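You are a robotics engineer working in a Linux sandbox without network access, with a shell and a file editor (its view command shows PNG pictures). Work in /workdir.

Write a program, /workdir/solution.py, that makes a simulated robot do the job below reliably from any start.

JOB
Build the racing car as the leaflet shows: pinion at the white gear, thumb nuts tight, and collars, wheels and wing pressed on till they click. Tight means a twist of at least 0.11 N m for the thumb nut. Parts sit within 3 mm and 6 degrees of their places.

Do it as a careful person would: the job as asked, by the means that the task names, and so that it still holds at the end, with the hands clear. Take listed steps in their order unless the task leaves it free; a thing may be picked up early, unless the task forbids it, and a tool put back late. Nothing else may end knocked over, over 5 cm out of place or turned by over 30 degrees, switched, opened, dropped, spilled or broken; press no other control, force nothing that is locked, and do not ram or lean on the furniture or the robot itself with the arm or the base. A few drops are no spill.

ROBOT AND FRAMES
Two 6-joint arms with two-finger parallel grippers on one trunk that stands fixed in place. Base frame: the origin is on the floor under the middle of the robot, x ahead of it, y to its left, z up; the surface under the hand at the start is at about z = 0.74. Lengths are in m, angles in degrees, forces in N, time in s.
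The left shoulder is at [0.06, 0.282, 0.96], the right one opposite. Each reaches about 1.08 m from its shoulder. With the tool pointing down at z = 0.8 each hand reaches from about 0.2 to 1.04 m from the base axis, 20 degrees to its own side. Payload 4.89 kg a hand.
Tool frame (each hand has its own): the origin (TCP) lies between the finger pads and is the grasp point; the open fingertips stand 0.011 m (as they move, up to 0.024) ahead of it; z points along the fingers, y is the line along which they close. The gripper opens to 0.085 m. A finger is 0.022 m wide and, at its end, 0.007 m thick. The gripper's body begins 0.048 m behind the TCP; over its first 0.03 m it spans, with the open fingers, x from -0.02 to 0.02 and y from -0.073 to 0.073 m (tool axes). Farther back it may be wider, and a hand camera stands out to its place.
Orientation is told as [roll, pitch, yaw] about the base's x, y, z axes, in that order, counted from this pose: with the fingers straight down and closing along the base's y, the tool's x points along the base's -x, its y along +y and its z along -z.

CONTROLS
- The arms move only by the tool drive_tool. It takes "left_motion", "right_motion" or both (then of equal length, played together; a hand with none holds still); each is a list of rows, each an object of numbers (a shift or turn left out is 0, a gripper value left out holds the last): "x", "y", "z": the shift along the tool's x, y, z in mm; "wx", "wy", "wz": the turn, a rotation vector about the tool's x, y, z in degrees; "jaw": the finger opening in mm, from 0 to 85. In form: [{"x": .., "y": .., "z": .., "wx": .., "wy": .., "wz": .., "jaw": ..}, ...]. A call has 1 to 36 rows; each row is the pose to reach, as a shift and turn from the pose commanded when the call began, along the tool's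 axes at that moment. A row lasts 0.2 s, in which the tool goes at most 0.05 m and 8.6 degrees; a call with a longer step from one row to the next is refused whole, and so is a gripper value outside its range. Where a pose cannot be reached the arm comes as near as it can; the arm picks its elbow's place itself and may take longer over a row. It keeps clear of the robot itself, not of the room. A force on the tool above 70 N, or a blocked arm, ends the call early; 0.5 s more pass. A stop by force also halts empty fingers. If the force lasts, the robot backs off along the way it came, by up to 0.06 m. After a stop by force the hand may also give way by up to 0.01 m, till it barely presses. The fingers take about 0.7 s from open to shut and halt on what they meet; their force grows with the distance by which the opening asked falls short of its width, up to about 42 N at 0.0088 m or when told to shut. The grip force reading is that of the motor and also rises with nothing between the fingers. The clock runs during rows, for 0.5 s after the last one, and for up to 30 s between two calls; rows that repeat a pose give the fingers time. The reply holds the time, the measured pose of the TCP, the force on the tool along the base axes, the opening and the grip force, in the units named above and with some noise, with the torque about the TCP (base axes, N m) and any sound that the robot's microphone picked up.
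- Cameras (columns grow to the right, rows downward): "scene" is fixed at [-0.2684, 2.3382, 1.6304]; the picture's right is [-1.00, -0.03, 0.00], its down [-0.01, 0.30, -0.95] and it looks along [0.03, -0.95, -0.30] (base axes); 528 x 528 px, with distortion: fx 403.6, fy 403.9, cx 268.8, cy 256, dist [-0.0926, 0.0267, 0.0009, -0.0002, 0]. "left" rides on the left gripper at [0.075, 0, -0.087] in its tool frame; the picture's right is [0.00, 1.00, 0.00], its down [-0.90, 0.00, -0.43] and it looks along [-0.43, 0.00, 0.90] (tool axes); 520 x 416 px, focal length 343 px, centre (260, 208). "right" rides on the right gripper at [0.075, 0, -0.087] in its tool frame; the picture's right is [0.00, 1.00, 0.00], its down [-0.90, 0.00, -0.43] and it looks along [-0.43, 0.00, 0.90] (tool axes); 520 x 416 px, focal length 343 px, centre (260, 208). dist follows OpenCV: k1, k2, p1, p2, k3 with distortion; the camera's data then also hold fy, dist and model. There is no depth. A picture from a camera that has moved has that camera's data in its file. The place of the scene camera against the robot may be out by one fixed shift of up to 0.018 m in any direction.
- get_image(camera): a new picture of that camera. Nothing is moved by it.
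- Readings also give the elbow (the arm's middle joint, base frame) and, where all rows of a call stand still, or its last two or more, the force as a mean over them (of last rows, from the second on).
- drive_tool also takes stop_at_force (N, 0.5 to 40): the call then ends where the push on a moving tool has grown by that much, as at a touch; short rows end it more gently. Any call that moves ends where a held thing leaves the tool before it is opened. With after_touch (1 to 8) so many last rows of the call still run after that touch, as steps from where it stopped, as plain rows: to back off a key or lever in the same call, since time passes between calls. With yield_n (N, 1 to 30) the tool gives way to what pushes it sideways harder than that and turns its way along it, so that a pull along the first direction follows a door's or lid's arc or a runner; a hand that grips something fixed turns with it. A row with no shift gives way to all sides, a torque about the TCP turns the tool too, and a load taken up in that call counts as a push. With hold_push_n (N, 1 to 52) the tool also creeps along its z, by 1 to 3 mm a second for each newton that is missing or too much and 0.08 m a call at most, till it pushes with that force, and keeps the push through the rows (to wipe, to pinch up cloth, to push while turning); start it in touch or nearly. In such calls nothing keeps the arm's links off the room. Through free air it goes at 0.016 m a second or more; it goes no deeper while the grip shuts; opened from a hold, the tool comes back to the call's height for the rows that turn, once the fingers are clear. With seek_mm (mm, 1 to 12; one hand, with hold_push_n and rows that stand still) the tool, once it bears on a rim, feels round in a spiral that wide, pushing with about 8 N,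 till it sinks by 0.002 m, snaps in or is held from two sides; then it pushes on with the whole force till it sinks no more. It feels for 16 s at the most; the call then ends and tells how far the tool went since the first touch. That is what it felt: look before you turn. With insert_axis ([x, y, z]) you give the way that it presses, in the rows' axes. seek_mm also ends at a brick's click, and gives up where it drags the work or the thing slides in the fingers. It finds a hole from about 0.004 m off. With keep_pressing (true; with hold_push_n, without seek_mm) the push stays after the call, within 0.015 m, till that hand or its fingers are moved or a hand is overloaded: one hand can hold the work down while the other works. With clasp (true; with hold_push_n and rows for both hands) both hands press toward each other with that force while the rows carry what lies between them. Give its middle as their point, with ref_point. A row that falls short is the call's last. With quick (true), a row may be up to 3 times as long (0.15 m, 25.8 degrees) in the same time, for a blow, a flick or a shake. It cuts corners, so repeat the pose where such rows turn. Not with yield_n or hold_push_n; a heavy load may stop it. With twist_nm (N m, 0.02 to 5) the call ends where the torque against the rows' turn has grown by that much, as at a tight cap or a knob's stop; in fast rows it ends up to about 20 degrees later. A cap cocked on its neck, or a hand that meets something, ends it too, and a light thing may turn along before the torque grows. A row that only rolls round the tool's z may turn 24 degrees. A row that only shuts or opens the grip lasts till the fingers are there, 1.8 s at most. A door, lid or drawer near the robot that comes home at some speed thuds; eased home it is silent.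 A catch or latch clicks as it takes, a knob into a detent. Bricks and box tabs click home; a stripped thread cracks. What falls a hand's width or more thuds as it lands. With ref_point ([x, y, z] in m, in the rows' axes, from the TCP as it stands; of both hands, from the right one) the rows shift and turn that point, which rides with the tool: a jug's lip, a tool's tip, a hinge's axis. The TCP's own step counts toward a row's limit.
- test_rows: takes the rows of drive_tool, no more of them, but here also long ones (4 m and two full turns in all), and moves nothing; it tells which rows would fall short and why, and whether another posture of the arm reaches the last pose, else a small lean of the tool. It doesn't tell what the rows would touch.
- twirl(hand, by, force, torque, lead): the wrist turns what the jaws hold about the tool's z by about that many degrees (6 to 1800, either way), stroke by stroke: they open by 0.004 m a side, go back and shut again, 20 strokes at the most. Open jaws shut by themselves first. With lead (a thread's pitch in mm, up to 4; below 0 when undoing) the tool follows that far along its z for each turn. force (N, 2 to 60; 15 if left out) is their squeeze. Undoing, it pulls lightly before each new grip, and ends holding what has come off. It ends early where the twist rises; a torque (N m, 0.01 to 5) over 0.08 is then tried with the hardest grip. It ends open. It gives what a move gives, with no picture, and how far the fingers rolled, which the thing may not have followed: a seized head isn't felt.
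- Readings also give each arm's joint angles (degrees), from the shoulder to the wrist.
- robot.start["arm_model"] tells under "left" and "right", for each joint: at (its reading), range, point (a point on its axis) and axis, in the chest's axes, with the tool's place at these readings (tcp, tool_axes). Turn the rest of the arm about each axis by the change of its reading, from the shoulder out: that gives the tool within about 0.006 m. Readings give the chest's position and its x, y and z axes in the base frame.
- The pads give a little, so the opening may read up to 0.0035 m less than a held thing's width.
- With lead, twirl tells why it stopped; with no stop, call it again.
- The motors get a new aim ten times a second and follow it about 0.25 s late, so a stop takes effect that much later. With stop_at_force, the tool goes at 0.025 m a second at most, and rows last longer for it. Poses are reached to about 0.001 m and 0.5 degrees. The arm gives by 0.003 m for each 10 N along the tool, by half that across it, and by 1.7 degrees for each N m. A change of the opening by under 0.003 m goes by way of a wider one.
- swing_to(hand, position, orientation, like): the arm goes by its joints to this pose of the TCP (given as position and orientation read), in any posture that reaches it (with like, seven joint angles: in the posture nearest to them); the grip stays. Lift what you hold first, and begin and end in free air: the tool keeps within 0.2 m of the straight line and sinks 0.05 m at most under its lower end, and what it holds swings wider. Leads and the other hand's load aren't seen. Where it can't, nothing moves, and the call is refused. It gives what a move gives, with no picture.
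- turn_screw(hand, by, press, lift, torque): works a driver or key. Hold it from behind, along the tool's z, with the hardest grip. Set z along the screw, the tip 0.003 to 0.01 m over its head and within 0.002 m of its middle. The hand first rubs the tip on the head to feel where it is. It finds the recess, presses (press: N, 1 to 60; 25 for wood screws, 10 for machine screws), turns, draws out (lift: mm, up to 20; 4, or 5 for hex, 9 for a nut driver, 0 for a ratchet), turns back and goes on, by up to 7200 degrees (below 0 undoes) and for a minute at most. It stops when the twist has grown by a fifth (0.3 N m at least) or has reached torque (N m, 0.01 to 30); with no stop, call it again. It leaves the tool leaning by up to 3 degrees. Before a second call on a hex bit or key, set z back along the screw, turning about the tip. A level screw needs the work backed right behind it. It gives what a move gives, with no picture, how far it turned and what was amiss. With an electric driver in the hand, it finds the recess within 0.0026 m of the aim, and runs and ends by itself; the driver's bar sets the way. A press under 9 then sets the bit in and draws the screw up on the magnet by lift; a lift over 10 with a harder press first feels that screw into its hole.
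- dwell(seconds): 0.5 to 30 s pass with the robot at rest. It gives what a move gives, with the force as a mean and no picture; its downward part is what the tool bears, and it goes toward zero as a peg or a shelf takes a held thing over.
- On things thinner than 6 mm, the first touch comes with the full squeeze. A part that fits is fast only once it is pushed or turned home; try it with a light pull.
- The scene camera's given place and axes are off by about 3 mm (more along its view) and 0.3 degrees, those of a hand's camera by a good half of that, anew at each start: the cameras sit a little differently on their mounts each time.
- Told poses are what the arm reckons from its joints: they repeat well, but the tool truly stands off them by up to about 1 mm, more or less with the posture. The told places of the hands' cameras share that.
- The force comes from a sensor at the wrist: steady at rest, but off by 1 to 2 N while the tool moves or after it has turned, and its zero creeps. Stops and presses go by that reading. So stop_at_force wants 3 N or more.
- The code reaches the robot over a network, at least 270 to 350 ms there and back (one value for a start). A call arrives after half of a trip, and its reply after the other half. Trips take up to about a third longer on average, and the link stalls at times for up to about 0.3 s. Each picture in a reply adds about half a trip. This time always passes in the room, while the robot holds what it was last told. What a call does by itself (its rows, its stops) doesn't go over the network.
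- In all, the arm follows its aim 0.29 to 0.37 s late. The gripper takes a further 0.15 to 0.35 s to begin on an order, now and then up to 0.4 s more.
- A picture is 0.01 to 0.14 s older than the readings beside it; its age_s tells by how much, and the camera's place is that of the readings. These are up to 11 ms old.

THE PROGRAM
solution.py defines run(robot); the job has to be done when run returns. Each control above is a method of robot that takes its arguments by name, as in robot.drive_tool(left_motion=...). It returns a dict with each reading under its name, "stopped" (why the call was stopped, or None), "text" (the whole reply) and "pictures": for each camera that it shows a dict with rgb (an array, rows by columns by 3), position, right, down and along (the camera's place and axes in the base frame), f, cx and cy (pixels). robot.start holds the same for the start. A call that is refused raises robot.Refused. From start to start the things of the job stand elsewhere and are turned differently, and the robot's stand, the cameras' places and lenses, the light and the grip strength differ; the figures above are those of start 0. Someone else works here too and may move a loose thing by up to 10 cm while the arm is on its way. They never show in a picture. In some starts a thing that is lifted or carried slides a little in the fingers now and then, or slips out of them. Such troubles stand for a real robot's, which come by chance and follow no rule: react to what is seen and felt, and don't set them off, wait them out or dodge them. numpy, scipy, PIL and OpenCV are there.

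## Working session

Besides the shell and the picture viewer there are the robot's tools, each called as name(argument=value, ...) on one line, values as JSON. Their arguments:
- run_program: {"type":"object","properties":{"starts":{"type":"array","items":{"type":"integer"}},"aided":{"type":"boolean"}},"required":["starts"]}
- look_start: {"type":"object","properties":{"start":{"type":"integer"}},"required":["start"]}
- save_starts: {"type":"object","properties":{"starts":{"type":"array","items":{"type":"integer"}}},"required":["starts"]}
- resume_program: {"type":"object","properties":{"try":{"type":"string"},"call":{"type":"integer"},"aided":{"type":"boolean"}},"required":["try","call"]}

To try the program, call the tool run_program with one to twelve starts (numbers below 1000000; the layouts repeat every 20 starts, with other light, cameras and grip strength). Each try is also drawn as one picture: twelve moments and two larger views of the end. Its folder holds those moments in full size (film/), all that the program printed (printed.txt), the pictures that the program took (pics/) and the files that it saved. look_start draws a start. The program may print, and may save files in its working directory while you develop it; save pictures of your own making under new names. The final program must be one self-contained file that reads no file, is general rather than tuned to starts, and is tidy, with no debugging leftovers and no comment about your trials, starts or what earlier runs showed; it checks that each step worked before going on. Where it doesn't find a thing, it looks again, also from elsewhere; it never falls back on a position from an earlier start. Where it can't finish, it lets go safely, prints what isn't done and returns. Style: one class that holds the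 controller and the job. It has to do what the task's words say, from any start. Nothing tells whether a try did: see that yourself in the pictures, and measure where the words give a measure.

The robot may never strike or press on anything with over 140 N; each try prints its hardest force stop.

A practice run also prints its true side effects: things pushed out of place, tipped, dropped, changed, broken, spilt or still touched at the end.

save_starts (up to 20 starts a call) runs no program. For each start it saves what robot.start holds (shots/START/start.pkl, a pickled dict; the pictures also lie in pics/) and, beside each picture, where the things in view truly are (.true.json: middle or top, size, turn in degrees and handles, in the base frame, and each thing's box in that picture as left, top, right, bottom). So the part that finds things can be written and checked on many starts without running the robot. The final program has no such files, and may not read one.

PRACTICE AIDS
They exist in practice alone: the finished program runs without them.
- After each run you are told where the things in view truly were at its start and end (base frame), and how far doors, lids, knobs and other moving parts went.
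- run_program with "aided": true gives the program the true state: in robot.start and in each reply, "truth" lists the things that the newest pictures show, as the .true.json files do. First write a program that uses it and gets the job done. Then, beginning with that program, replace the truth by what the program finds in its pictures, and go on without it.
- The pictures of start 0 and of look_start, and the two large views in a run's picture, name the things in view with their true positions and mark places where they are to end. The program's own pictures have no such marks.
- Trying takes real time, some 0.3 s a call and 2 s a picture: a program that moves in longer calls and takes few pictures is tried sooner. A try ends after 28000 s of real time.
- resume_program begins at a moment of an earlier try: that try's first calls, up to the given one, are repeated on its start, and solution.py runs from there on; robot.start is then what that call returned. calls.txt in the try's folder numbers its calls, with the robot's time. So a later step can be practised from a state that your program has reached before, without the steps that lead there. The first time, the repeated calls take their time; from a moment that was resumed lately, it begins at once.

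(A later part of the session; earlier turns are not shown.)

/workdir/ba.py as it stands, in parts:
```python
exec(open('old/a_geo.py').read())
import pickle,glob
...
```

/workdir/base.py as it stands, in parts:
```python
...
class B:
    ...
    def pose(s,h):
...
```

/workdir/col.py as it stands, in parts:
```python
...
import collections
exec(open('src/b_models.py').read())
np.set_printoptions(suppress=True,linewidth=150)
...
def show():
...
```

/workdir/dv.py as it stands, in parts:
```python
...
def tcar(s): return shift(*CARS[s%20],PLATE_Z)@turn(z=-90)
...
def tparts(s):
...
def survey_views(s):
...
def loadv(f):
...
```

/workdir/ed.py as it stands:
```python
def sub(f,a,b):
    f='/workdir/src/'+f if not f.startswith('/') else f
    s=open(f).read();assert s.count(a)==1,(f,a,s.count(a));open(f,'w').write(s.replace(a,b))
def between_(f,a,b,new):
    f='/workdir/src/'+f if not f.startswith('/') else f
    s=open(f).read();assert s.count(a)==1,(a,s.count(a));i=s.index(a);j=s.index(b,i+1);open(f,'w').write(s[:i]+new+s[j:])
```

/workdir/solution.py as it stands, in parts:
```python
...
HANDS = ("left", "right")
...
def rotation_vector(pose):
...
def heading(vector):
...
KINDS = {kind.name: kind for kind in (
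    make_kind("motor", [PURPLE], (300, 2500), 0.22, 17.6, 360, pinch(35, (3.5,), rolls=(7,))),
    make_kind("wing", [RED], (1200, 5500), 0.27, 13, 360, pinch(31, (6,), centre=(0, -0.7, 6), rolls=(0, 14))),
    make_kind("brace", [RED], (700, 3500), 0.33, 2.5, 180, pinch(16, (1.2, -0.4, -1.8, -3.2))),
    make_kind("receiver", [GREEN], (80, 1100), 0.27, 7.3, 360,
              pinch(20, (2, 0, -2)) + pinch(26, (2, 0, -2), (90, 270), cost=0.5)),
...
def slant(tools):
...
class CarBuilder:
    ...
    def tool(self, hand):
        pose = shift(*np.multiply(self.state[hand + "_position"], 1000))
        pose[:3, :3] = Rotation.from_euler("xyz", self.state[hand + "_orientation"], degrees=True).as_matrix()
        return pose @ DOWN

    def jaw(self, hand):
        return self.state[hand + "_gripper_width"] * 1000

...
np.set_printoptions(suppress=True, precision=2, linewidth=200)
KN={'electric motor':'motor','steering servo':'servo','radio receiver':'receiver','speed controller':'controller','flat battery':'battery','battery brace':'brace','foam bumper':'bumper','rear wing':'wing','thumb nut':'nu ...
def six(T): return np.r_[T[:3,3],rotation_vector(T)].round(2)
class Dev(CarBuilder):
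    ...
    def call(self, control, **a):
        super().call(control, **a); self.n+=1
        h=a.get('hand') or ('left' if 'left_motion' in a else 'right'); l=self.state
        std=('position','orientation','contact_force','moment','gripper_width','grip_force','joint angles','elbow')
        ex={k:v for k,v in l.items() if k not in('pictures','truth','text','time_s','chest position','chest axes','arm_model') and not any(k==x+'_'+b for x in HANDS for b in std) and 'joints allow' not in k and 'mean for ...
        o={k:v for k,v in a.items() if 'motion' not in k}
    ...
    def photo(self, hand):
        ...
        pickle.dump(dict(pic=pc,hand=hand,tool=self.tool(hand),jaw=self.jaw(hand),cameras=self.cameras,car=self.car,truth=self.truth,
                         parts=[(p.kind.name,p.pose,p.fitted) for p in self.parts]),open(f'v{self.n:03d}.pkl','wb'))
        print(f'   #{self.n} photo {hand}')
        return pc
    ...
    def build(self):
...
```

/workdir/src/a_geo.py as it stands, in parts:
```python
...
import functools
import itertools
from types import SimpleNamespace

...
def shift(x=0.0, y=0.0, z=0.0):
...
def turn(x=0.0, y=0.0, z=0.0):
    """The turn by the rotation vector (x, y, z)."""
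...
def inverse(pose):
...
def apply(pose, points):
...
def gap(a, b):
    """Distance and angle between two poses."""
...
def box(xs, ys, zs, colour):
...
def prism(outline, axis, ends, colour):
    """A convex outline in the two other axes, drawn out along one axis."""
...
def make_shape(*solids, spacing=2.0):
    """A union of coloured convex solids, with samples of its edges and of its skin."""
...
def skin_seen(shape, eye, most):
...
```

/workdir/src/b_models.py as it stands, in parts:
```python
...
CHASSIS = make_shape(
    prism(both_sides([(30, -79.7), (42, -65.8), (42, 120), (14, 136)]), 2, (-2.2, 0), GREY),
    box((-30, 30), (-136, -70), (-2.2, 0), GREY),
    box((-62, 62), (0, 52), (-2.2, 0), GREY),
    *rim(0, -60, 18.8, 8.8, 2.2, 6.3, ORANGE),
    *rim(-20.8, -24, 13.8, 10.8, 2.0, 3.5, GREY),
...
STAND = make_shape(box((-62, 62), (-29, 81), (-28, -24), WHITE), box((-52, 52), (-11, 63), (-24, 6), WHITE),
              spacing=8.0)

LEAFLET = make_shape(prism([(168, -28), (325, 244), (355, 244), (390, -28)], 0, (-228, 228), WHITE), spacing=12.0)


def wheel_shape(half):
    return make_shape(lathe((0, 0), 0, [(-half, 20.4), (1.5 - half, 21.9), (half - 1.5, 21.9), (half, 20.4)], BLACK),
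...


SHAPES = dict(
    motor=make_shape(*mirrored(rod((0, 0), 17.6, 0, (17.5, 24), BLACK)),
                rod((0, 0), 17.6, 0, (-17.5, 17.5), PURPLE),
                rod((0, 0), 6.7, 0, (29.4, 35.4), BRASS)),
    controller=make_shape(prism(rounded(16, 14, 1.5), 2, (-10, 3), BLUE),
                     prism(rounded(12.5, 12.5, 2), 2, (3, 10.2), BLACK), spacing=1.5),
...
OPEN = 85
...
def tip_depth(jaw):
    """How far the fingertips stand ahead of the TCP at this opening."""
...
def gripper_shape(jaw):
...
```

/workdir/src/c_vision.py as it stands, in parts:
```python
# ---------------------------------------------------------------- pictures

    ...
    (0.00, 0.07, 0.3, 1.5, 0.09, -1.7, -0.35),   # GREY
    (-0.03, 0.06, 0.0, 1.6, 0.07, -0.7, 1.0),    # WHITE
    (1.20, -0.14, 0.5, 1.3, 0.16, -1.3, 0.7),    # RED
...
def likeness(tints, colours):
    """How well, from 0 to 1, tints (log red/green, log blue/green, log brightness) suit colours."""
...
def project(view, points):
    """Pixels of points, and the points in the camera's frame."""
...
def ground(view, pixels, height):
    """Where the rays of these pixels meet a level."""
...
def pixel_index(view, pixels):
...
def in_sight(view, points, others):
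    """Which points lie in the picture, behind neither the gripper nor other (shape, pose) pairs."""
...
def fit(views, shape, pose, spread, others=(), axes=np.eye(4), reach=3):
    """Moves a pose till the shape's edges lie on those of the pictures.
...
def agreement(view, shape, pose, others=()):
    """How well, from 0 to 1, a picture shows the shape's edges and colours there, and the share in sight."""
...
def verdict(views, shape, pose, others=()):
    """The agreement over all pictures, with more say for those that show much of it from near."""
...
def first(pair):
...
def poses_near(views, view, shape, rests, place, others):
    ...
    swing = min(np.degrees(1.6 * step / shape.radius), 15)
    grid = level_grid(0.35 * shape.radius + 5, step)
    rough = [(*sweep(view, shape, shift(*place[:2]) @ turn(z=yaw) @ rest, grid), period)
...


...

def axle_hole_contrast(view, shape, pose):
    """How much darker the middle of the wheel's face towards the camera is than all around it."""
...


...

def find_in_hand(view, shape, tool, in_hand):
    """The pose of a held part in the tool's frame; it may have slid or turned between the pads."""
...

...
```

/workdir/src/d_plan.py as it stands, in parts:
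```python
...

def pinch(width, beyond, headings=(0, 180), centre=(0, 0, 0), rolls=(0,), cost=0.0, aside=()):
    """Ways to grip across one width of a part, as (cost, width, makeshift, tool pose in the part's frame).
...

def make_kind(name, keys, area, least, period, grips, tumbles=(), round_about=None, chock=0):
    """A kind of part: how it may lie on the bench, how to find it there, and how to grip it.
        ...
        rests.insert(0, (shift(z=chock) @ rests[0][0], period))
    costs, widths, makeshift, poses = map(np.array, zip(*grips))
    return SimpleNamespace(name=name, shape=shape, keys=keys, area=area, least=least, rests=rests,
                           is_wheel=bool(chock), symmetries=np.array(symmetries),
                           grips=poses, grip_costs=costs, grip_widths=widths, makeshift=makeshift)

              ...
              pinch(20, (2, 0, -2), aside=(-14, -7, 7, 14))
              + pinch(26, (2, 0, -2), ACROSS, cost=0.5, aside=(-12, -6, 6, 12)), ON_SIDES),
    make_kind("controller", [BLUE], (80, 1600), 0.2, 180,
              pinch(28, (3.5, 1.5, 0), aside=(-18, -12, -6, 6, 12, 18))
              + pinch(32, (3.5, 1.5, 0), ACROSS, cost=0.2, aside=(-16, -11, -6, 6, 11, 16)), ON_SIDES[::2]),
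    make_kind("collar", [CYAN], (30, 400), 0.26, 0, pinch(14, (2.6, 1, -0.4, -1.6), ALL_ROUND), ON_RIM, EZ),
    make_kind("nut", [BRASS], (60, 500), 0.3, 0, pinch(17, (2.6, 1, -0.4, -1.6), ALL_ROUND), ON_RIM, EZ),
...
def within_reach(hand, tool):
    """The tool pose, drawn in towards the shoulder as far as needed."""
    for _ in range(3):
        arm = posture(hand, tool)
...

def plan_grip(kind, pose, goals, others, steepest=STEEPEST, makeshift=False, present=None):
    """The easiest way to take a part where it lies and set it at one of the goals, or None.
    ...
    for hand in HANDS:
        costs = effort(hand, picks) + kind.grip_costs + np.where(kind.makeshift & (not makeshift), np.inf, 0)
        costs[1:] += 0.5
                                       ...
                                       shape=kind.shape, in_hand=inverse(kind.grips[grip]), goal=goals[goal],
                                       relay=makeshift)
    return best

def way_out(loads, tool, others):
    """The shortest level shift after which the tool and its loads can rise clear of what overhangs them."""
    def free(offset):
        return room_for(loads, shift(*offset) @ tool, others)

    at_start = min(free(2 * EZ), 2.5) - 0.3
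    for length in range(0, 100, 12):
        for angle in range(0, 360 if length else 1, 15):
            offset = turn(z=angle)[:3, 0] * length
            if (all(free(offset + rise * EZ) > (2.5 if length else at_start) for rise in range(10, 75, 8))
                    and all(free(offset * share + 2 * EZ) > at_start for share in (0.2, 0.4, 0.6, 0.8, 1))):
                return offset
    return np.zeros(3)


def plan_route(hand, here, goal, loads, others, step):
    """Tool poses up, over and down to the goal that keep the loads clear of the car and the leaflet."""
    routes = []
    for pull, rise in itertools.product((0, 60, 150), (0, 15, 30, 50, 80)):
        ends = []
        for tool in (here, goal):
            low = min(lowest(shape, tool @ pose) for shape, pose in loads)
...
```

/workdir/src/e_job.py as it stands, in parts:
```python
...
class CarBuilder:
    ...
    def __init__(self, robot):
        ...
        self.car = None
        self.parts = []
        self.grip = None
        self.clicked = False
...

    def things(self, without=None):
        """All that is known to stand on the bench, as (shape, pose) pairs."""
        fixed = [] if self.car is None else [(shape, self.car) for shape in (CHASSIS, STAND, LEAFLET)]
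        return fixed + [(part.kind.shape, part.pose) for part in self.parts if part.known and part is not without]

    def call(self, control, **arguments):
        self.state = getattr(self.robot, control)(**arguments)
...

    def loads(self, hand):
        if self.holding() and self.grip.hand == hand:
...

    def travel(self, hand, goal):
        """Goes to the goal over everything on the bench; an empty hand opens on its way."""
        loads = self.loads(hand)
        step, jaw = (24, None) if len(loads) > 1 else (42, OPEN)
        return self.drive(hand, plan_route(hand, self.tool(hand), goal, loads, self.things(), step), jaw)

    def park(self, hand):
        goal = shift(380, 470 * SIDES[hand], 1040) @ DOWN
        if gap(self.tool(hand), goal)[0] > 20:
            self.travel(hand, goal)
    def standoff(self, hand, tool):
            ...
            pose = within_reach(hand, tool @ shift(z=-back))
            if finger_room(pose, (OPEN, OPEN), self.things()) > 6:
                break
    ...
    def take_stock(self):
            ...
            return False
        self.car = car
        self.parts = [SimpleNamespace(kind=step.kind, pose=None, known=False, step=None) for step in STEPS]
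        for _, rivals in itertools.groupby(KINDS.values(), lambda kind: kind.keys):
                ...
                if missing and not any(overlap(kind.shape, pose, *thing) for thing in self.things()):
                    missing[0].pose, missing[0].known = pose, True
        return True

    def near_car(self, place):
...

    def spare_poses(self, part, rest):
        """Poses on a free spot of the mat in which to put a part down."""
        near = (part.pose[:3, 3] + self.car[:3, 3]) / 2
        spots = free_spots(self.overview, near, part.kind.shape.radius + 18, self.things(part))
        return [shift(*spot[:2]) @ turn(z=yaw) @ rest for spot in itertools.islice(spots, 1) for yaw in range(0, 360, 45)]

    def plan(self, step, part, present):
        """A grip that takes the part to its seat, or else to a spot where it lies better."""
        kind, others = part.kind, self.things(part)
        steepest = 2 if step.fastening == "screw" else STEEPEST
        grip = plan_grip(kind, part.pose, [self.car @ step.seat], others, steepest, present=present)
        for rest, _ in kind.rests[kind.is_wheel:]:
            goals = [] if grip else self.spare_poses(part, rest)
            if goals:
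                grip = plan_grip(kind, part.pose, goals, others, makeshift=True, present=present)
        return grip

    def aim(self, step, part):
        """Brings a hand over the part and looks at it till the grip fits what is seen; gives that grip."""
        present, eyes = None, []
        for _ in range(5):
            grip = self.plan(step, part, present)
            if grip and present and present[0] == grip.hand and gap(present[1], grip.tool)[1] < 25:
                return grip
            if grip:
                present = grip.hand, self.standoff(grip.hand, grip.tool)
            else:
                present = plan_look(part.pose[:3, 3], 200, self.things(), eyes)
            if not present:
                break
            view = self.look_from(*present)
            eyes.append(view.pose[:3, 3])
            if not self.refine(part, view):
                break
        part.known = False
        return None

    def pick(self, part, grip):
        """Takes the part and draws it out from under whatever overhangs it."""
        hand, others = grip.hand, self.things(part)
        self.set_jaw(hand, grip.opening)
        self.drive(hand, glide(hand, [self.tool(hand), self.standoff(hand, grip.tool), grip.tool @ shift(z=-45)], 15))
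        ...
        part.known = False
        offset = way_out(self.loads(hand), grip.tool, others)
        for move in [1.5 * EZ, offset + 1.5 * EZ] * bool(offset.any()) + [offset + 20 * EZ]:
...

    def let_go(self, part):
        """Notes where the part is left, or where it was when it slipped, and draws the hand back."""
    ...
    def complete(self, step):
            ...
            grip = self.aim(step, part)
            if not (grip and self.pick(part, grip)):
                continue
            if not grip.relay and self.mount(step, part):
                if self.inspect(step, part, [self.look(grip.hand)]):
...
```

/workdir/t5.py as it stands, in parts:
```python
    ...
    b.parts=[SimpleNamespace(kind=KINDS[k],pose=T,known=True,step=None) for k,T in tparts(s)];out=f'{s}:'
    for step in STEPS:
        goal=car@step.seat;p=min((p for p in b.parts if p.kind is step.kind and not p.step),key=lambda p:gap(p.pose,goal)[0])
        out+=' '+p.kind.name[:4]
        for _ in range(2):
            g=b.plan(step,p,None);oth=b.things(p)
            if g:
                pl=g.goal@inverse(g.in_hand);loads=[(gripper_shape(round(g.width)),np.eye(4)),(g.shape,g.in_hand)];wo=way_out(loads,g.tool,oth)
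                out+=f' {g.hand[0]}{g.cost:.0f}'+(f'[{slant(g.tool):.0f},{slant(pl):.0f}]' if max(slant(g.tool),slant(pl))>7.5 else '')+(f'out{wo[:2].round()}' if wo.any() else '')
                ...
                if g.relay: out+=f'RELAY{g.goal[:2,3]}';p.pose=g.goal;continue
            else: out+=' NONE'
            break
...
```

```bash
cd /workdir && python - <<'EOF'
from ed import *
between_('d_plan.py','def pinch(','def make_kind','''def pinch(width, beyond, headings=(0, 180), centre=(0, 0, 0), rolls=(0,), cost=0.0, aside=(), proper=True):
    """Ways to grip across one width of a part, as (cost, width, proper, tool pose in the part's frame).

    The fingers close along the part's y, turned by a heading about its z and by a roll about its x.
    They lean about that line, and their tips reach beyond the centre by one of the given lengths.
    Grips aside of the centre or askew aren't proper: they only bring a part to a better spot.
    """
    variants = [(0, 0)] + [(along, 0) for along in aside] + [(0, -10), (0, 10)] * bool(aside)
    return [(cost + rank + 0.12 * abs(lean) + 0.06 * abs(roll - rolls[0]) + 0.08 * abs(along) + 0.2 * abs(askew),
             width, proper and not (along or askew),
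             shift(*centre) @ turn(x=roll) @ shift(*turn(z=yaw % 180)[:3, 0] * along) @ turn(z=yaw) @ turn(x=askew)
             @ DOWN @ turn(y=lean) @ shift(z=depth - tip_depth(width)))
            for yaw in headings for roll in rolls for rank, depth in enumerate(beyond) for along, askew in variants
            for lean in (*range(-180, 180, 15), -8, 8, -22, 22, -38, 38, -52, 52)]


def by_corners(width, angle, beyond):
    return pinch(width, beyond, (angle, -angle, 180 + angle, 180 - angle), cost=4, aside=(-9, -6, 6, 9), proper=False)


''')
sub('d_plan.py','costs, widths, makeshift, poses','costs, widths, proper, poses')
sub('d_plan.py','grip_widths=widths, makeshift=makeshift)','grip_widths=widths, proper=proper)')
sub('d_plan.py','steepest=STEEPEST, makeshift=False, present','steepest=STEEPEST, relay=False, present')
sub('d_plan.py','np.where(kind.makeshift & (not makeshift), np.inf, 0)','np.where(kind.proper | relay, 0, np.inf)')
sub('d_plan.py','relay=makeshift','relay=relay')
sub('e_job.py','makeshift=True','relay=True')
sub('d_plan.py','aside=(-12, -6, 6, 12)), ON_SIDES','aside=(-12, -6, 6, 12)) + by_corners(31.5, 52, (2,)), ON_SIDES')
sub('d_plan.py','aside=(-16, -11, -6, 6, 11, 16)), ON_SIDES','aside=(-16, -11, -6, 6, 11, 16))\n              + by_corners(41.5, 49, (4,)), ON_SIDES')
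sub('b_models.py',"LEAFLET = make_shape(prism([(168, -28), (325, 244), (355, 244), (390, -28)], 0, (-228, 228), WHITE), spacing=12.0)",
"""LEAFLETS = make_shape(*[prism([(168, -28), (325, 244), (355, 244), (390, -28)], 0, ends, WHITE)
                        for ends in ((-236, 236), (490, 700))], spacing=12.0)""")
sub('e_job.py','STAND, LEAFLET)','STAND, LEAFLETS)')
EOF
echo "LEAFLET=LEAFLETS" >> dv.py
(python t5.py 0 1 2 3 4 5 6 7 8 9 > /tmp/a.txt 2>&1 & python t5.py 10 11 12 13 14 15 16 17 18 19 > /tmp/b.txt 2>&1; wait; cat /tmp/a.txt /tmp/b.txt | sed -E 's/ [a-z]{3,4} [lr][0-9]+( |$)/ /g; s/ [a-z]{3,4} [lr][0-9]+( |$)/ /g; s/ [a-z]{3,4} [lr][0-9]+( |$)/ /g;s/ [a-z]{3,4} [lr][0-9]+( |$)/ /g')
```

```text
0: wing l10[14,14] 3s
1: wing l10[14,14] 3s
2: batt r7out[12.  0.] 3s
3: wing l8 3s
4: nut r9[8,8]RELAY[ 840. -225.] r7 wide l11[15,15] wing l15[20,20] 3s
5: rece l18[22,22]RELAY[840. 125.] l8 wide r10[15,0] 5s
6: cont r19[30,30]!c-6,24RELAY[715. -25.] l7 nut r10[8,8]RELAY[840.   0.] l8 wide l10[15,0] 20s
7: wing l10[14,14] 3s
8: cont r13[13,13]RELAY[ 815. -250.] r7 wing l10[14,14] 4s
9: wing l7 3s
10: wing l7 3s
11: batt r8out[ -3. -12.] 3s
12: wing l10 3s
13: brac l7out[ 17. -17.]!c4,30 3s
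14: moto r7[8,7] rece l9!c5,4 3s
15: bump l10[8,8]out[ 6. 23.]RELAY[690. 350.] l6 5s
16: batt r6out[-24.  42.] 3s
17: wing l7 3s
18: nut r11[8,8]RELAY[ 790. -175.] r7 wide r9[15,0] 5s
19: batt l6out[-6. 23.] nut r13[22,22]RELAY[790. -50.] l7 5s
```

```bash
cd /workdir && python - <<'EOF'
from ed import *
between_('d_plan.py','def way_out(','def plan_route','''def way_out(loads, tool, others):
    """Tool poses that draw the loads out from under whatever overhangs them and then lift them, or None."""
    def room(x, y, z):
        return room_for(loads, shift(x, y, z) @ tool, others)

    needed = min(room(0, 0, 2), 2.5) - 0.3
    ways, visited = [[(0, 0)]], {(0, 0)}
    for way in ways:
        x, y = way[-1]
        if all(room(x, y, z) > (3 if x or y else needed) for z in range(10, 60, 7)):
            return [shift(*at, 2) @ tool for at in way] + [shift(x, y, z) @ tool for z in range(6, 25, 4)]
        for dx, dy in sorted(itertools.product((-4, 0, 4), repeat=2), key=np.linalg.norm):
            at = x + dx, y + dy
            if at not in visited and len(way) < 22:
                visited.add(at)
                if room(*at, 2) > needed:
                    ways.append(way + [at])
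    return None


''')
sub('d_plan.py','''                                       relay=relay)
    return best
''','''                                       relay=relay)
    if best:
        best.way_out = way_out(loads_of(best), best.tool, others)
    return best if best and best.way_out else None


def loads_of(grip):
    return [(gripper_shape(round(grip.width)), np.eye(4)), (grip.shape, grip.in_hand)]
''')
sub('b_models.py','def wheel_shape','''CHOCK = make_shape(box((-22, 22), (-17, 17), (-25, -19), WHITE), spacing=4.0)


def wheel_shape''')
between_('e_job.py','    def loads(self','    def park','''    def travel(self, hand, goal):
        """Goes to the goal over everything on the bench; an empty hand opens on its way."""
        if self.holding() and self.grip.hand == hand:
            loads, step, jaw = loads_of(self.grip), 24, None
        else:
            loads, step, jaw = [(gripper_shape(OPEN), np.eye(4))], 42, OPEN
        return self.drive(hand, plan_route(hand, self.tool(hand), goal, loads, self.things(), step), jaw)

''')
sub('e_job.py','self.things()) > 6:','self.things()) > 3:')
between_('e_job.py','        offset = way_out(','    def let_go','''        if not self.drive(hand, grip.way_out, stop_at_force=14):
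            self.let_go(part)
            return False
        return True

''')
sub('e_job.py','hand, others = grip.hand, self.things(part)\n        self.set_jaw','hand = grip.hand\n        self.set_jaw')
between_('e_job.py','    def things(self','    def call(','''    def things(self, without=None):
        """All that is known to stand on the bench, as (shape, pose) pairs; the chassis comes first."""
        return self.fixtures + [(part.kind.shape, part.pose) for part in self.parts
                                if part.known and part is not without]

''')
sub('e_job.py','        self.parts = []\n','        self.fixtures = []\n        self.parts = []\n')
sub('e_job.py','        self.car = car\n','        self.car, self.fixtures = car, [(shape, car) for shape in (CHASSIS, STAND, LEAFLETS)]\n')
sub('e_job.py','''missing[0].known = pose, True
''','''missing[0].known = pose, True
        self.chocks = [(CHOCK, part.pose) for part in self.parts if part.known and part.kind.is_wheel]
''')
sub('e_job.py','        self.fixtures = []\n','        self.fixtures = []\n        self.chocks = []\n')
between_('e_job.py','    def spare_poses(','    def pick(','''    def spare_poses(self, part, rest):
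        """Poses on a free spot of the mat in which to put a part down."""
        place = part.pose[:3, 3]
        for spot in free_spots(self.overview, (place + self.car[:3, 3]) / 2, part.kind.shape.radius + 15, self.things()):
            if np.linalg.norm(spot - place) > 90:
                return [shift(*spot[:2]) @ turn(z=yaw) @ rest for yaw in range(0, 360, 45)]
        return []

    def plan(self, step, part, present):
        """A grip that takes the part to the step's seat, or else to a spot where it lies better."""
        kind, grip = part.kind, None
        others = self.things(part) + [chock for chock in self.chocks if gap(chock[1], part.pose)[0] > 15]
        if step:
            steepest = 2 if step.fastening == "screw" else STEEPEST
            grip = plan_grip(kind, part.pose, [self.car @ step.seat], others, steepest, present=present)
        for rest, _ in kind.rests[kind.is_wheel:]:
            if not grip and rest[2, 2] > min(part.pose[2, 2] + 0.5, 0.9):
                goals = self.spare_poses(part, rest)
                grip = goals and plan_grip(kind, part.pose, goals, others, relay=True, present=present)
        return grip

    def aim(self, step, part):
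        """Brings a hand over the part and looks till the grip suits what is seen; gives that grip, or None."""
        present, eyes = None, []
        for _ in range(4):
            grip = self.plan(step, part, present)
            if grip and present and present[0] == grip.hand and gap(present[1], grip.tool)[1] < 25:
                return grip
            if grip:
                present = grip.hand, self.standoff(grip.hand, grip.tool)
            else:
                present = None if eyes else plan_look(part.pose[:3, 3], 200, self.things(), eyes)
            if not present:
                break
            view = self.look_from(*present)
            eyes.append(view.pose[:3, 3])
            if not self.refine(part, view):
                break
        return None

    def make_room(self, part):
        """Moves the nearest loose part away from one that can't be got at."""
        near = [(gap(other.pose, part.pose)[0], other) for other in self.parts
                if other.known and not other.step and other is not part]
        length, neighbour = min(near, key=first, default=(np.inf, None))
        if length > 110:
            part.known = False
            return
        grip = self.aim(None, neighbour)
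        if grip and self.pick(neighbour, grip):
            self.set_down(neighbour)

''')
sub('e_job.py','''            if not (grip and self.pick(part, grip)):
                continue
''','''            if part.known and not grip:
                self.make_room(part)
            if not (grip and self.pick(part, grip)):
                continue
''')
sub('/workdir/t5.py','wo=way_out(loads,g.tool,oth)','wo=(g.way_out[-1]-g.tool)[:3,3].round()*[1,1,0]')
sub('/workdir/t5.py',"            else: out+=' NONE'","""            else:
                out+=' NONE';n=min((q for q in b.parts if q is not p and not q.step),key=lambda q:gap(q.pose,p.pose)[0]);g=b.plan(None,n,None);n.pose=g.goal;out+=f' moved {n.kind.name} {g.goal[:2,3]}';continue""")
sub('/workdir/t5.py',"range(2)","range(3)")
sub('/workdir/t5.py',"    for step in STEPS:","    b.chocks=[(CHOCK,p.pose) for p in b.parts if p.kind.is_wheel]\n    for step in STEPS:")
EOF
(python t5.py 2 6 8 > /tmp/a.txt 2>&1 & python t5.py 11 13 14 15 16 18 19 > /tmp/b.txt 2>&1; wait; cat /tmp/a.txt /tmp/b.txt | sed -E 's/ [a-z]{3,4} [lr][0-9]+( |$)/ /g; s/ [a-z]{3,4} [lr][0-9]+( |$)/ /g; s/ [a-z]{3,4} [lr][0-9]+( |$)/ /g;s/ [a-z]{3,4} [lr][0-9]+( |$)/ /g')
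python -c "
from dv import *
v=loadv('runs/009_start0/v251.pkl')
P=np.array([[1207,25],[1287,38],[1264,148],[1198,128]])-[1170,0]
G=ground(v,P/1.3+[110,60],744);print(np.linalg.norm(G-np.roll(G,1,0),axis=1))
"
```

```text
2: wing l7 2s
6: nut r10[8,8]RELAY[840.   0.] l8 wide l10[15,0] 2s
8: cont r12[15,15] wing l10[14,14] 2s
11: wing l9 2s
13: wing l7 1s
14: moto r7[8,7] 1s
15: wing l8 1s
16: wing l8 1s
18: wide r9[15,0] 2s
19: wing l8 2s
[45.3  32.92 50.61 30.58]
```

```bash
cd /workdir && python - <<'EOF'
from ed import *
sub('/workdir/t5.py',"    b.chocks=","    b.fixtures=[(x,car) for x in (CHASSIS,STAND,LEAFLETS)];b.chocks=")
sub('b_models.py','box((-22, 22), (-17, 17), (-25, -19)','box((-24, 24), (-16, 16), (-25, -19)')
EOF
(python t5.py 2 6 8 > /tmp/a.txt 2>&1 & python t5.py 11 13 14 15 16 18 19 > /tmp/b.txt 2>&1; wait; cat /tmp/a.txt /tmp/b.txt | sed -E 's/ [a-z]{3,4} [lr][0-9]+( |$)/ /g; s/ [a-z]{3,4} [lr][0-9]+( |$)/ /g; s/ [a-z]{3,4} [lr][0-9]+( |$)/ /g;s/ [a-z]{3,4} [lr][0-9]+( |$)/ /g')
```

```text
2: batt r7out[ 4. -8.] 3s
6: cont NONE moved narrow [740. -25.] NONE moved narrow [640. -50.] NONE moved narrow [740. -25.] nut r10[8,8]RELAY[840.   0.] l8 wide l10[15,0] 54s
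8: cont r13[13,13]RELAY[ 815. -250.] r7 wing l10[14,14] 4s
11: batt r8out[  0. -12.]!c4,30 3s
13: brac l7out[ 16. -20.] 4s
14: moto r7[8,7] rece l9!c5,4 3s
15: bump l10[8,8]out[ 0. 16.]RELAY[665. 350.] l5 5s
16: batt r6out[-36.  36.] 4s
18: nut r11[8,8]RELAY[ 790. -175.] r7 wide r9[15,0] 5s
19: batt l6out[-16.  12.] nut r13[22,22]RELAY[790. -75.] r7 5s
```

```bash
cd /workdir && cat > t7.py <<'EOF'
import dv
from dv import *
s=6;car=tcar(s);P=tparts(s);T=[p for k,p in P if k=='controller'][0]
oth=[(CHASSIS,car),(STAND,car),(LEAFLET,car)]+[(SHAPES[k],p) for k,p in P if k not in ('controller','narrow')]
ch=[(CHOCK,p) for k,p in P if k=='narrow']
wo=dv.way_out
def w(loads,tool,others):
    c=inverse(car)@tool;print('tool',c[:3,3],'z',c[:3,2],'y',c[:3,1],'x',c[:3,0],finger_room(tool,(41.5,47.5),others),'part in tool',loads[1][1][:3,3])
    for l in loads:
        print(np.array([[room_for([l],shift(*car[:3,:3]@[x,y,2])@tool,others) for x in range(0,41,4)] for y in range(8,-33,-4)]).round(0))
    r=wo(loads,tool,others);print(r and [apply(inverse(car),t[:3,3]).round() for t in r]);return r
dv.way_out=w
goals=[shift(715,-25,750)@turn(z=y) for y in range(0,360,45)]
g=plan_grip(KINDS['controller'],T,goals,oth+ch,relay=True)
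EOF
python t7.py
```

```text
tool [ 56.06 -94.86  -1.62] z [-0.49  0.08 -0.87] y [-0.16 -0.99  0.  ] x [ 0.86 -0.14 -0.5 ] 2.3923225 part in tool [-7.79 -0.   23.07]
[[ 3.  5.  7.  8.  8.  9.  6.  3.  1. -1. -0.]
 [ 3.  6.  8.  8.  6.  6.  5.  4.  3.  2.  2.]
 [ 4.  6.  8.  8.  4.  3.  2.  2.  2.  1.  0.]
 [ 4.  6.  8.  7.  4.  1. -1. -1. -1. -1. -1.]
 [ 4.  5.  6.  6.  3.  0. -1. -1. -1. -0.  0.]
 [ 1.  1.  2.  2.  3.  1. -1.  0. -1. -1.  0.]
 [-3. -2. -2. -2. -0.  1. -1. -1. -1.  0. -1.]
 [-5. -4. -3. -3. -1.  1. -1. -1. -0.  1.  1.]
 [-5. -4. -2. -2. -0.  1. -0. -1. -0. -1.  0.]
 [-5. -3. -2.  1.  1.  2. -0. -1. -1. -0. -0.]
 [-3. -2. -1.  1.  3.  2.  0. -1. -1. -1. -0.]]
[[ 3.  3.  3.  3.  6.  4.  1. -2. -4. -4. -4.]
 [ 3.  3.  3.  4.  6.  5.  1. -2. -4. -4. -4.]
 [ 3.  3.  3.  4.  6.  5.  2. -1. -4. -4. -4.]
 [ 3.  3.  3.  4.  6.  6.  2. -1. -4. -4. -4.]
 [ 3.  3.  3.  4.  6.  6.  3. -1. -4. -4. -4.]
 [ 3.  3.  3.  4.  6.  6.  3. -0. -4. -4. -4.]
 [ 3.  3.  3.  4.  6.  6.  5.  2. -2. -4. -4.]
 [ 3.  3.  3.  4.  6.  6.  7.  4.  0. -3. -4.]
 [ 3.  3.  3.  4.  6.  8.  9.  6.  2. -1. -4.]
 [ 3.  3.  3.  4.  8.  9. 11.  8.  5.  1. -2.]
 [ 3.  3.  3.  4.  8. 10. 12. 10.  7.  3. -0.]]
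None
```

```bash
cd /workdir && python - <<'EOF'
from ed import *
between_('d_plan.py','    needed = min(room(0, 0, 2)','def plan_route','''    needed = min(room(0, 0, 2), 2.3) - 0.3
    ways, visited = [[(0, 0, 2)]], {(0, 0)}
    for way in ways:
        x, y, z = way[-1]
        if all(room(x, y, z + rise) > (3 if x or y else needed) for rise in range(6, 60, 7)):
            return [shift(*at) @ tool for at in way + [(x, y, z + rise) for rise in range(4, 21, 4)]]
        for dx, dy in sorted(itertools.product((-4, 0, 4), repeat=2), key=np.linalg.norm):
            if (x + dx, y + dy) not in visited and len(way) < 22:
                visited.add((x + dx, y + dy))
                free, at = max((room(*at), at) for at in ((x + dx, y + dy, z + dz) for dz in (0, 2, 4)))
                if free > needed:
                    ways.append(way + [at])
    return None


''')
EOF
python t7.py | tail -1
(python t5.py 2 6 > /tmp/a.txt 2>&1 & python t5.py 11 13 15 16 19 > /tmp/b.txt 2>&1; wait; cat /tmp/a.txt /tmp/b.txt | sed -E 's/ [a-z]{3,4} [lr][0-9]+( |$)/ /g; s/ [a-z]{3,4} [lr][0-9]+( |$)/ /g; s/ [a-z]{3,4} [lr][0-9]+( |$)/ /g;s/ [a-z]{3,4} [lr][0-9]+( |$)/ /g')
cat > t4.py <<'EOF'
from dv import *
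for s in map(int,sys.argv[1:]):
    t0=time.time();b=CarBuilder(SimpleNamespace(start={}));vs=survey_views(s)
    def sv(o): b.overview=vs
    b.survey=sv;b.take_stock();tp=tparts(s);out=f'{s}:'
    for p in b.parts:
        if not p.known: out+=f' MISSING {p.kind.name}';continue
        per=p.kind.rests[0][1]
        d,a=min(gap(p.pose,P) for kk,P in tp if kk==p.kind.name);a=abs((a+per/2)%per-per/2) if per else 0
        if d>4 or a>5: out+=f' {p.kind.name}({d:.0f},{a:.0f})'
    print(out,f'{time.time()-t0:.0f}s',flush=True)
EOF
(python t4.py 0 1 2 3 4 5 6 7 8 9 > /tmp/a.txt 2>&1 & python t4.py 10 11 12 13 14 15 16 17 18 19 > /tmp/b.txt 2>&1; wait; cat /tmp/a.txt /tmp/b.txt | tr '\n' '|')
```

```text
None
2: batt r7out[ 4. -8.] 4s
6: cont NONE moved narrow [740. -25.] NONE moved narrow [640. -50.] NONE moved narrow [740. -25.] nut r10[8,8]RELAY[840.   0.] l8 wide l10[15,0] 53s
11: batt r8out[-12.  -8.]!c4,30 4s
13: brac l7out[ 16. -20.] 5s
15: bump l10[8,8]out[ 0. 16.]RELAY[665. 350.] l5 6s
16: batt r6out[-36.  36.] 5s
19: batt l6out[-16.  12.] nut r13[22,22]RELAY[790. -75.] r7 5s
0: 12s|1: 15s|2: MISSING servo 19s|3: 13s|4: 11s|5: 12s|6: MISSING battery 14s|7: receiver(1,178) 13s|8: 13s|9: 14s|10: receiver(1,179) 11s|11: 17s|12: 14s|13: 12s|14: 13s|15: 16s|16: 15s|17: 14s|18: 20s|19: 14s|
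```

```bash
cd /workdir && sed -i 's/    for l in loads:/    for l,z in ((loads[:1],6),(loads[1:],6),(loads,4)):/; s/room_for(\[l\],shift(\*car\[:3,:3\]@\[x,y,2\])/room_for(l,shift(*car[:3,:3]@[x,y,z])/; s/range(8,-33,-4)/range(0,-29,-4)/' t7.py && python t7.py; python - <<'EOF'
import sys;sys.path.insert(0,'/workdir')
from dv import *
for s,k in ((2,'servo'),(6,'battery')):
    vs=survey_views(s);T=[P for kk,P in tparts(s) if kk==k][0];car=tcar(s);oth=[(CHASSIS,car),(STAND,car),(LEAFLET,car)];K=KINDS[k]
    for v in vs:
        for c in K.keys:
            for p,a in blobs(v,c,750,oth):
                if np.linalg.norm(p-T[:3,3])<50: print(k,c,p-T[:3,3],a,[(round(sc,2),np.round(gap(P,T)).tolist()) for sc,P in poses_near(vs,v,K.shape,K.rests[:1],p,oth)])
EOF
```

```text
tool [ 56.06 -94.86  -1.62] z [-0.49  0.08 -0.87] y [-0.16 -0.99  0.  ] x [ 0.86 -0.14 -0.5 ] 2.3923225 part in tool [-7.79 -0.   23.07]
[[ 2.  5.  9. 10.  7.  4.  3.  3.  3.  3.  3.]
 [ 3.  6.  9.  9.  6.  4.  3.  3.  3.  3.  3.]
 [ 4.  5.  6.  6.  6.  4.  3.  3.  3.  3.  3.]
 [ 0.  1.  2.  2.  3.  3.  3.  3.  3.  3.  3.]
 [-3. -3. -2. -2. -1.  1.  3.  3.  3.  3.  3.]
 [-3. -3. -3. -3. -2.  1.  3.  3.  3.  3.  3.]
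 [-3. -3. -4. -2. -2.  1.  3.  3.  3.  3.  4.]
 [-3. -3. -4. -1.  1.  2.  3.  3.  3.  3.  3.]]
[[-1. -1. -0.  2.  2.  2.  2.  0.  0.  0.  0.]
 [-1. -1. -0.  2.  2.  2.  2.  0.  0.  0.  0.]
 [-1. -1. -0.  2.  2.  2.  2.  0.  0.  0.  0.]
 [-1. -1. -0.  2.  2.  2.  2.  0.  0.  0.  0.]
 [-1. -1. -0.  2.  2.  2.  3.  2.  0.  0.  0.]
 [-1. -1. -0.  2.  2.  4.  5.  4.  0.  0.  0.]
 [-1. -1. -0.  4.  4.  6.  8.  6.  2.  0.  0.]
 [-1. -1. -0.  4.  6.  8. 10.  8.  5.  1.  0.]]
[[ 1.  1.  1.  4.  4.  3.  2. -1. -2. -2. -2.]
 [ 1.  1.  1.  4.  4.  2.  1. -1. -2. -2. -2.]
 [ 1.  1.  1.  4.  4.  2.  1. -1. -2. -2. -2.]
 [ 1.  1.  1.  2.  3.  2.  1. -0. -2. -2. -2.]
 [-3. -3. -2. -2. -1.  2.  1.  1. -2. -2. -2.]
 [-4. -3. -3. -3. -2.  2.  1.  1.  0. -2. -2.]
 [-4. -3. -3. -2. -1.  2.  1.  1.  1. -1. -2.]
 [-3. -2. -3.  0.  1.  3.  1.  1.  1.  1. -2.]]
None
servo 3 [-8.87 14.28 -3.  ] 101.66904452314691 [(np.float64(0.29), [1.0, 0.0]), (np.float64(0.19), [20.0, 179.0]), (np.float64(0.13), [14.0, 118.0])]
servo 1 [-7.96 -1.32 -3.  ] 1922.035989638986 [(np.float64(0.29), [1.0, 0.0])]
battery 2 [-40.93  21.36   1.  ] 1034.170562765451 [(np.float64(0.18), [70.0, 90.0]), (np.float64(0.1), [57.0, 3.0]), (np.float64(0.05), [64.0, 58.0])]
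battery 2 [29.57 13.91  1.  ] 391.7237417060705 [(np.float64(0.2), [46.0, 72.0]), (np.float64(0.14), [18.0, 11.0])]
battery 2 [-12.06  -6.32   1.  ] 3548.305866148517 [(np.float64(0.25), [0.0, 0.0])]
battery 2 [ 30.4  -28.62   1.  ] 765.094145509965 [(np.float64(0.24), [32.0, 90.0]), (np.float64(0.16), [24.0, 1.0]), (np.float64(0.16), [48.0, 159.0])]
battery 2 [20.08 -4.34  1.  ] 705.7895668253657 [(np.float64(0.17), [39.0, 69.0]), (np.float64(0.2), [11.0, 1.0]), (np.float64(0.09), [33.0, 97.0])]
battery 2 [ 37.86 -25.41   1.  ] 480.3286193205249 [(np.float64(0.22), [59.0, 69.0])]
battery 2 [ 24.98 -15.12   1.  ] 141.1528367589294 [(np.float64(0.19), [51.0, 69.0])]
```

```bash
cd /workdir && python - <<'EOF'
from ed import *
between_('d_plan.py','    needed = min(room(0, 0, 2)','def plan_route','''    needed = min(room(0, 0, 2), 1.3) - 0.3
    ways, visited = [(0, [(0, 0, 2)])], {(0, 0)}
    while ways:
        cost, way = heapq.heappop(ways)
        x, y, z = way[-1]
        if all(room(x, y, z + rise) > (3 if x or y else needed) for rise in range(6, 60, 7)):
            return [shift(*at) @ tool for at in way + [(x, y, z + rise) for rise in range(4, 21, 4)]]
        for dx, dy in itertools.product((-4, 0, 4), repeat=2):
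            if (x + dx, y + dy) not in visited and len(way) < 22:
                visited.add((x + dx, y + dy))
                free, at = max((room(*at), at) for at in ((x + dx, y + dy, z + dz) for dz in (0, 2, 4)))
                if free > needed:
                    heapq.heappush(ways, (cost + np.hypot(dx, dy) * (1 + 4 / max(free, 0.5)), way + [at]))
    return None


''')
sub('a_geo.py','import itertools\n','import heapq\nimport itertools\n')
EOF
python t7.py | tail -1; python - <<'EOF'
import sys;sys.path.insert(0,'/workdir')
from dv import *
for s in range(0,20):
    vs=survey_views(s);T=[P for kk,P in tparts(s) if kk=='battery'][0];car=tcar(s);oth=[(CHASSIS,car),(STAND,car),(LEAFLET,car)];sh=SHAPES['battery'];o=f'{s}'
    for v in vs:
        sc,share=agreement(v,sh,T,oth)
        if share>.8:
            sk=skin_seen(sh,apply(inverse(T),v.pose[:3,3]),400);sk=sk[in_sight(v,apply(T,sh.skin[sk]),oth)]
            t=v.tints[pixel_index(v,project(v,apply(T,sh.skin[sk]))[0])];l=likeness(t,WHITE).mean()
            if l<.75:o+=f' {np.median(t,0)} {l:.2f}'
    print(o)
    if s==2: print([(sc,P[:3,3]) for sc,P in find_parts(vs,KINDS['servo'],KINDS['servo'].rests[:1],oth,lambda p:True)])
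EOF
```

```text
[array([ 56., -95.,   0.]), array([ 60., -95.,   0.]), array([ 64., -95.,   0.]), array([ 68., -99.,   0.]), array([  72., -103.,    2.]), array([  76., -107.,    2.]), array([  80., -111.,    4.]), array([  84., -111.,    8.]), array([  88., -115.,   10.]), array([  92., -119.,   14.]), array([  92., -119.,   18.]), array([  92., -119.,   22.]), array([  92., -119.,   26.]), array([  92., -119.,   30.]), array([  92., -119.,   34.])]
0 [0.04 0.05 0.49] 0.73
1
2
[]
3
4 [0.   0.04 0.46] 0.73
5
6 [-0.15  0.15  0.39] 0.33 [0.07 0.08 0.42] 0.55
7 [-0.09  0.14  0.26] 0.63
8
9
10
11
12 [-0.08  0.14  0.42] 0.68
13 [0.05 0.08 0.51] 0.66
14
15 [-0.07  0.15  0.5 ] 0.74
16
17
18
19
```

```bash
cd /workdir && df -h . | tail -1; du -sh runs; ls runs/009_start0/pics | sed -n '1,14p' | tr '\n' ' '; ls runs/009_start0/pics | wc -l; ls runs/009_start0/pics | tail -3; sed -n '14,18p' runs/009_start0/calls.txt | cut -c1-200; python - <<'EOF'
import sys;sys.path.insert(0,'/workdir')
from dv import *
d=pickle.load(open('runs/009_start0/v016.pkl','rb'))
for f in sorted(glob.glob('runs/009_start0/pics/*.png')):
    im=cv2.imread(f)[:,:,::-1]
    if im.shape==d['pic']['rgb'].shape and (im==d['pic']['rgb']).all(): print(f)
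print(d['truth'][0])
EOF
```

```text
/dev/vda        252G  2.0G   80G   3% /
398M	runs
000_left.json 000_left.png 000_right.json 000_right.png 000_scene.json 000_scene.png 002_left.json 002_left.png 004_left.json 004_left.png 007_left.json 007_left.png 011_right.json 011_right.png 152
331_left.png
338_left.json
338_left.png
14 21.0 s drive_tool
15 28.5 s drive_tool
16 28.8 s get_image
17 31.1 s drive_tool
18 33.5 s drive_tool
runs/009_start0/pics/020_left.png
{'name': 'electric motor', 'centre': [0.756, 0.263, 0.758], 'size': [0.06, 0.035, 0.035], 'yaw': -116.0, 'tilt': 0, 'foot_top_z': [0.74, 0.775]}
```

```bash
cd /workdir && python - <<'EOF'
from ed import *
sub('c_vision.py','(-0.03, 0.06, 0.0, 1.6, 0.07, -0.7, 1.0),    # WHITE','(-0.03, 0.06, 0.0, 1.8, 0.10, -0.7, 1.0),    # WHITE')
sub('c_vision.py','level_grid(0.35 * shape.radius + 5, step)','level_grid(min(0.5 * shape.radius + 6, 24), step)')
EOF
cat > dev_base.py <<'EOF'


import pickle, time, traceback
np.set_printoptions(suppress=True, precision=1, linewidth=250, legacy='1.25')
KN={'electric motor':'motor','steering servo':'servo','radio receiver':'receiver','speed controller':'controller','flat battery':'battery','battery brace':'brace','foam bumper':'bumper','rear wing':'wing','thumb nut':'nut','post collar':'collar','narrow foam wheel':'narrow','wide foam wheel':'wide'}
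def six(T): return np.r_[T[:3,3],rotation_vector(T)].round(1)
LOG=open('log.txt','w')
def log(*a): print(*a,file=LOG,flush=True)
def spy(name,show):
    f=globals()[name]
    def g(*a,**k):
        r=f(*a,**k);s=show(r,*a,**k)
        if s: log('  ',name,s)
        return r
    globals()[name]=g
spy('axle_hole_contrast',lambda r,v,sh,P:f'{r:.2f}')
spy('find_in_hand',lambda r,v,sh,T,ih:f'{(r-ih)[:3,3]} {rotation_vector(r@inverse(ih))} {agreement(v,sh,T@r)[0]:.2f}')
class Dev(CarBuilder):
    n=0;truth=None;events=()
    def call(self, control, **a):
        super().call(control, **a); self.n+=1
        h=a.get('hand') or ('left' if 'left_motion' in a else 'right'); l=self.state
        std=('position','orientation','contact_force','moment','gripper_width','grip_force','joint angles','elbow')
        ex={k:(v[:150] if isinstance(v,str) else v) for k,v in l.items() if k not in('pictures','truth','text','time_s','chest position','chest axes','arm_model') and not any(k==x+'_'+b for x in HANDS for b in std) and 'joints allow' not in k and 'mean force' not in k and v is not None}
        if 'as much as was asked' in ex.get('stopped',''): ex['stopped']='touch '+ex['stopped'][11:17]
        if 'left the tool' in ex.get('stopped',''): self.note('DROP')
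        o={k:v for k,v in a.items() if 'motion' not in k and k!='hand'}
        log(f"     #{self.n} t={l['time_s']} {control[:5]} {h[0]} {len(a.get(h+'_motion',[]))} {list(o.values()) or ''} p={self.loc(self.tool(h))} F={np.array(l[h+'_contact_force'])} w={self.jaw(h):.1f} {ex or ''}")
    def loc(self,T): return T[:3,3] if self.car is None else apply(inverse(self.car),T[:3,3])
    def note(self,s): self.events+=(s,);log('  !!',s)
    def photo(self, hand):
        r=self.robot.get_image(camera=hand); self.n+=1; self.truth=r.get('truth')
        pc=r['pictures'][hand]
        pickle.dump(dict(pic=pc,hand=hand,tool=self.tool(hand),jaw=self.jaw(hand),cameras=self.cameras,car=self.car,truth=self.truth,in_hand=self.grip and self.grip.in_hand,
                         chocks=[c[1] for c in self.chocks],parts=[(p.kind.name,p.pose,p.known,p.step and [s is p.step for s in STEPS].index(True)) for p in self.parts]),open(f'v{self.n:03d}.pkl','wb'))
        log(f'     #{self.n} photo {hand}')
        return pc
    def tell(self,part,pose=None):
        pose=part.pose if pose is None else pose
        c=[t for t in self.truth or [] if KN.get(t['name'])==part.kind.name]
        if not c or pose is None: return ''
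        t=min(c,key=lambda t:np.linalg.norm(np.array(t['centre'])*1000-pose[:3,3]))
        mid=apply(pose,np.array({'motor':(5.7,0,0),'servo':(0,-3,2.3),'brace':(0,0,3)}.get(part.kind.name,(0,0,0.))))
        return f"true-est {np.array(t['centre'])*1000-mid} yaw {t['yaw']}/{heading(pose[:3,0]):.1f} tilt {t['tilt']}"
    def take_stock(self):
        r=super().take_stock();log('car',self.car[:3,3],heading(self.car[:3,0]),[(p.kind.name,p.known and self.loc(p.pose)[:2].round().tolist()) for p in self.parts]);return r
    def complete(self,step):
        log('==',step.kind.name);self.events=();r=super().complete(step)
        if self.events or not r: print(step.kind.name,'ok' if r else 'FAILED',' '.join(self.events))
        return r
    def search(self,part,*a):
        r=super().search(part,*a);self.note('search' if r else 'search-failed');log('   found',r and six(inverse(self.car)@part.pose),self.tell(part));return r
    def refine(self,part,view):
        old=part.pose;r=super().refine(part,view)
        log('   refine',r,six(inverse(old)@part.pose),f'{verdict([view],part.kind.shape,part.pose,self.things(part)):.2f}',self.tell(part))
        if not r: self.note('gone')
        return r
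    def pick(self,part,g):
        log('   grip',g.hand,f'cost {g.cost:.1f} w {g.width} slant {slant(g.tool):.0f} relay {g.relay} cam {inverse(g.in_hand)[:3,0]}',g.in_hand[:3,3])
        if g.relay: self.note('relay')
        r=super().pick(part,g)
        if not r: self.note('pick-failed')
        return r
    def push_home(self,step,seated,*a):
        p=SimpleNamespace(kind=step.kind);g=self.grip
        log('   push at',(seated@g.in_hand-self.car@step.seat)[:3,3]@self.car[:3,:3],self.tell(p,self.tool(g.hand)@g.in_hand))
        r=super().push_home(step,seated,*a);log('   pushed',r,'off',(self.tool(g.hand)-seated)[:3,3]@self.car[:3,:3])
        if not r: self.note('jam')
        return r
    def tighten(self,seated):
        r=super().tighten(seated);log('   tight',r,(self.tool(self.grip.hand)-seated)[:3,3])
        if not r: self.note('not-tight')
        return r
    def sits(self,step,part,views):
        r=super().sits(step,part,views)
        shape, others = part.kind.shape, self.things(part)
        car = fit(views, CHASSIS, self.car, (1.5, 1.5, 0.7, 0.1, 0.1, 0.3), self.things()[3:])
        pose = fit(views, shape, car @ step.seat, (2, 2, 1, 3, 3, 3), others, reach=5)
        log('   sits',r,six(inverse(car@step.seat)@pose),f'{verdict(views,shape,pose,others):.2f}',self.tell(part))
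        if not r: self.note('not-seated')
        return r
def run(robot):
    try: Dev(robot).build()
    except Exception: print(traceback.format_exc()[-900:])
    log('cpu',time.process_time())
EOF
cat > mk.sh <<'EOF'
#!/bin/sh
cd /workdir; cat src/[a-y]_*.py "$@" > solution.py; python -m py_compile solution.py
EOF
chmod +x mk.sh; ./mk.sh dev_base.py; python -c "import numpy;print(numpy.__version__)"; cd /tmp && python -c "
import time;t=time.time();exec(open('/workdir/solution.py').read());print(time.time()-t)"
```

```text
2.3.5
1.3499863147735596
```

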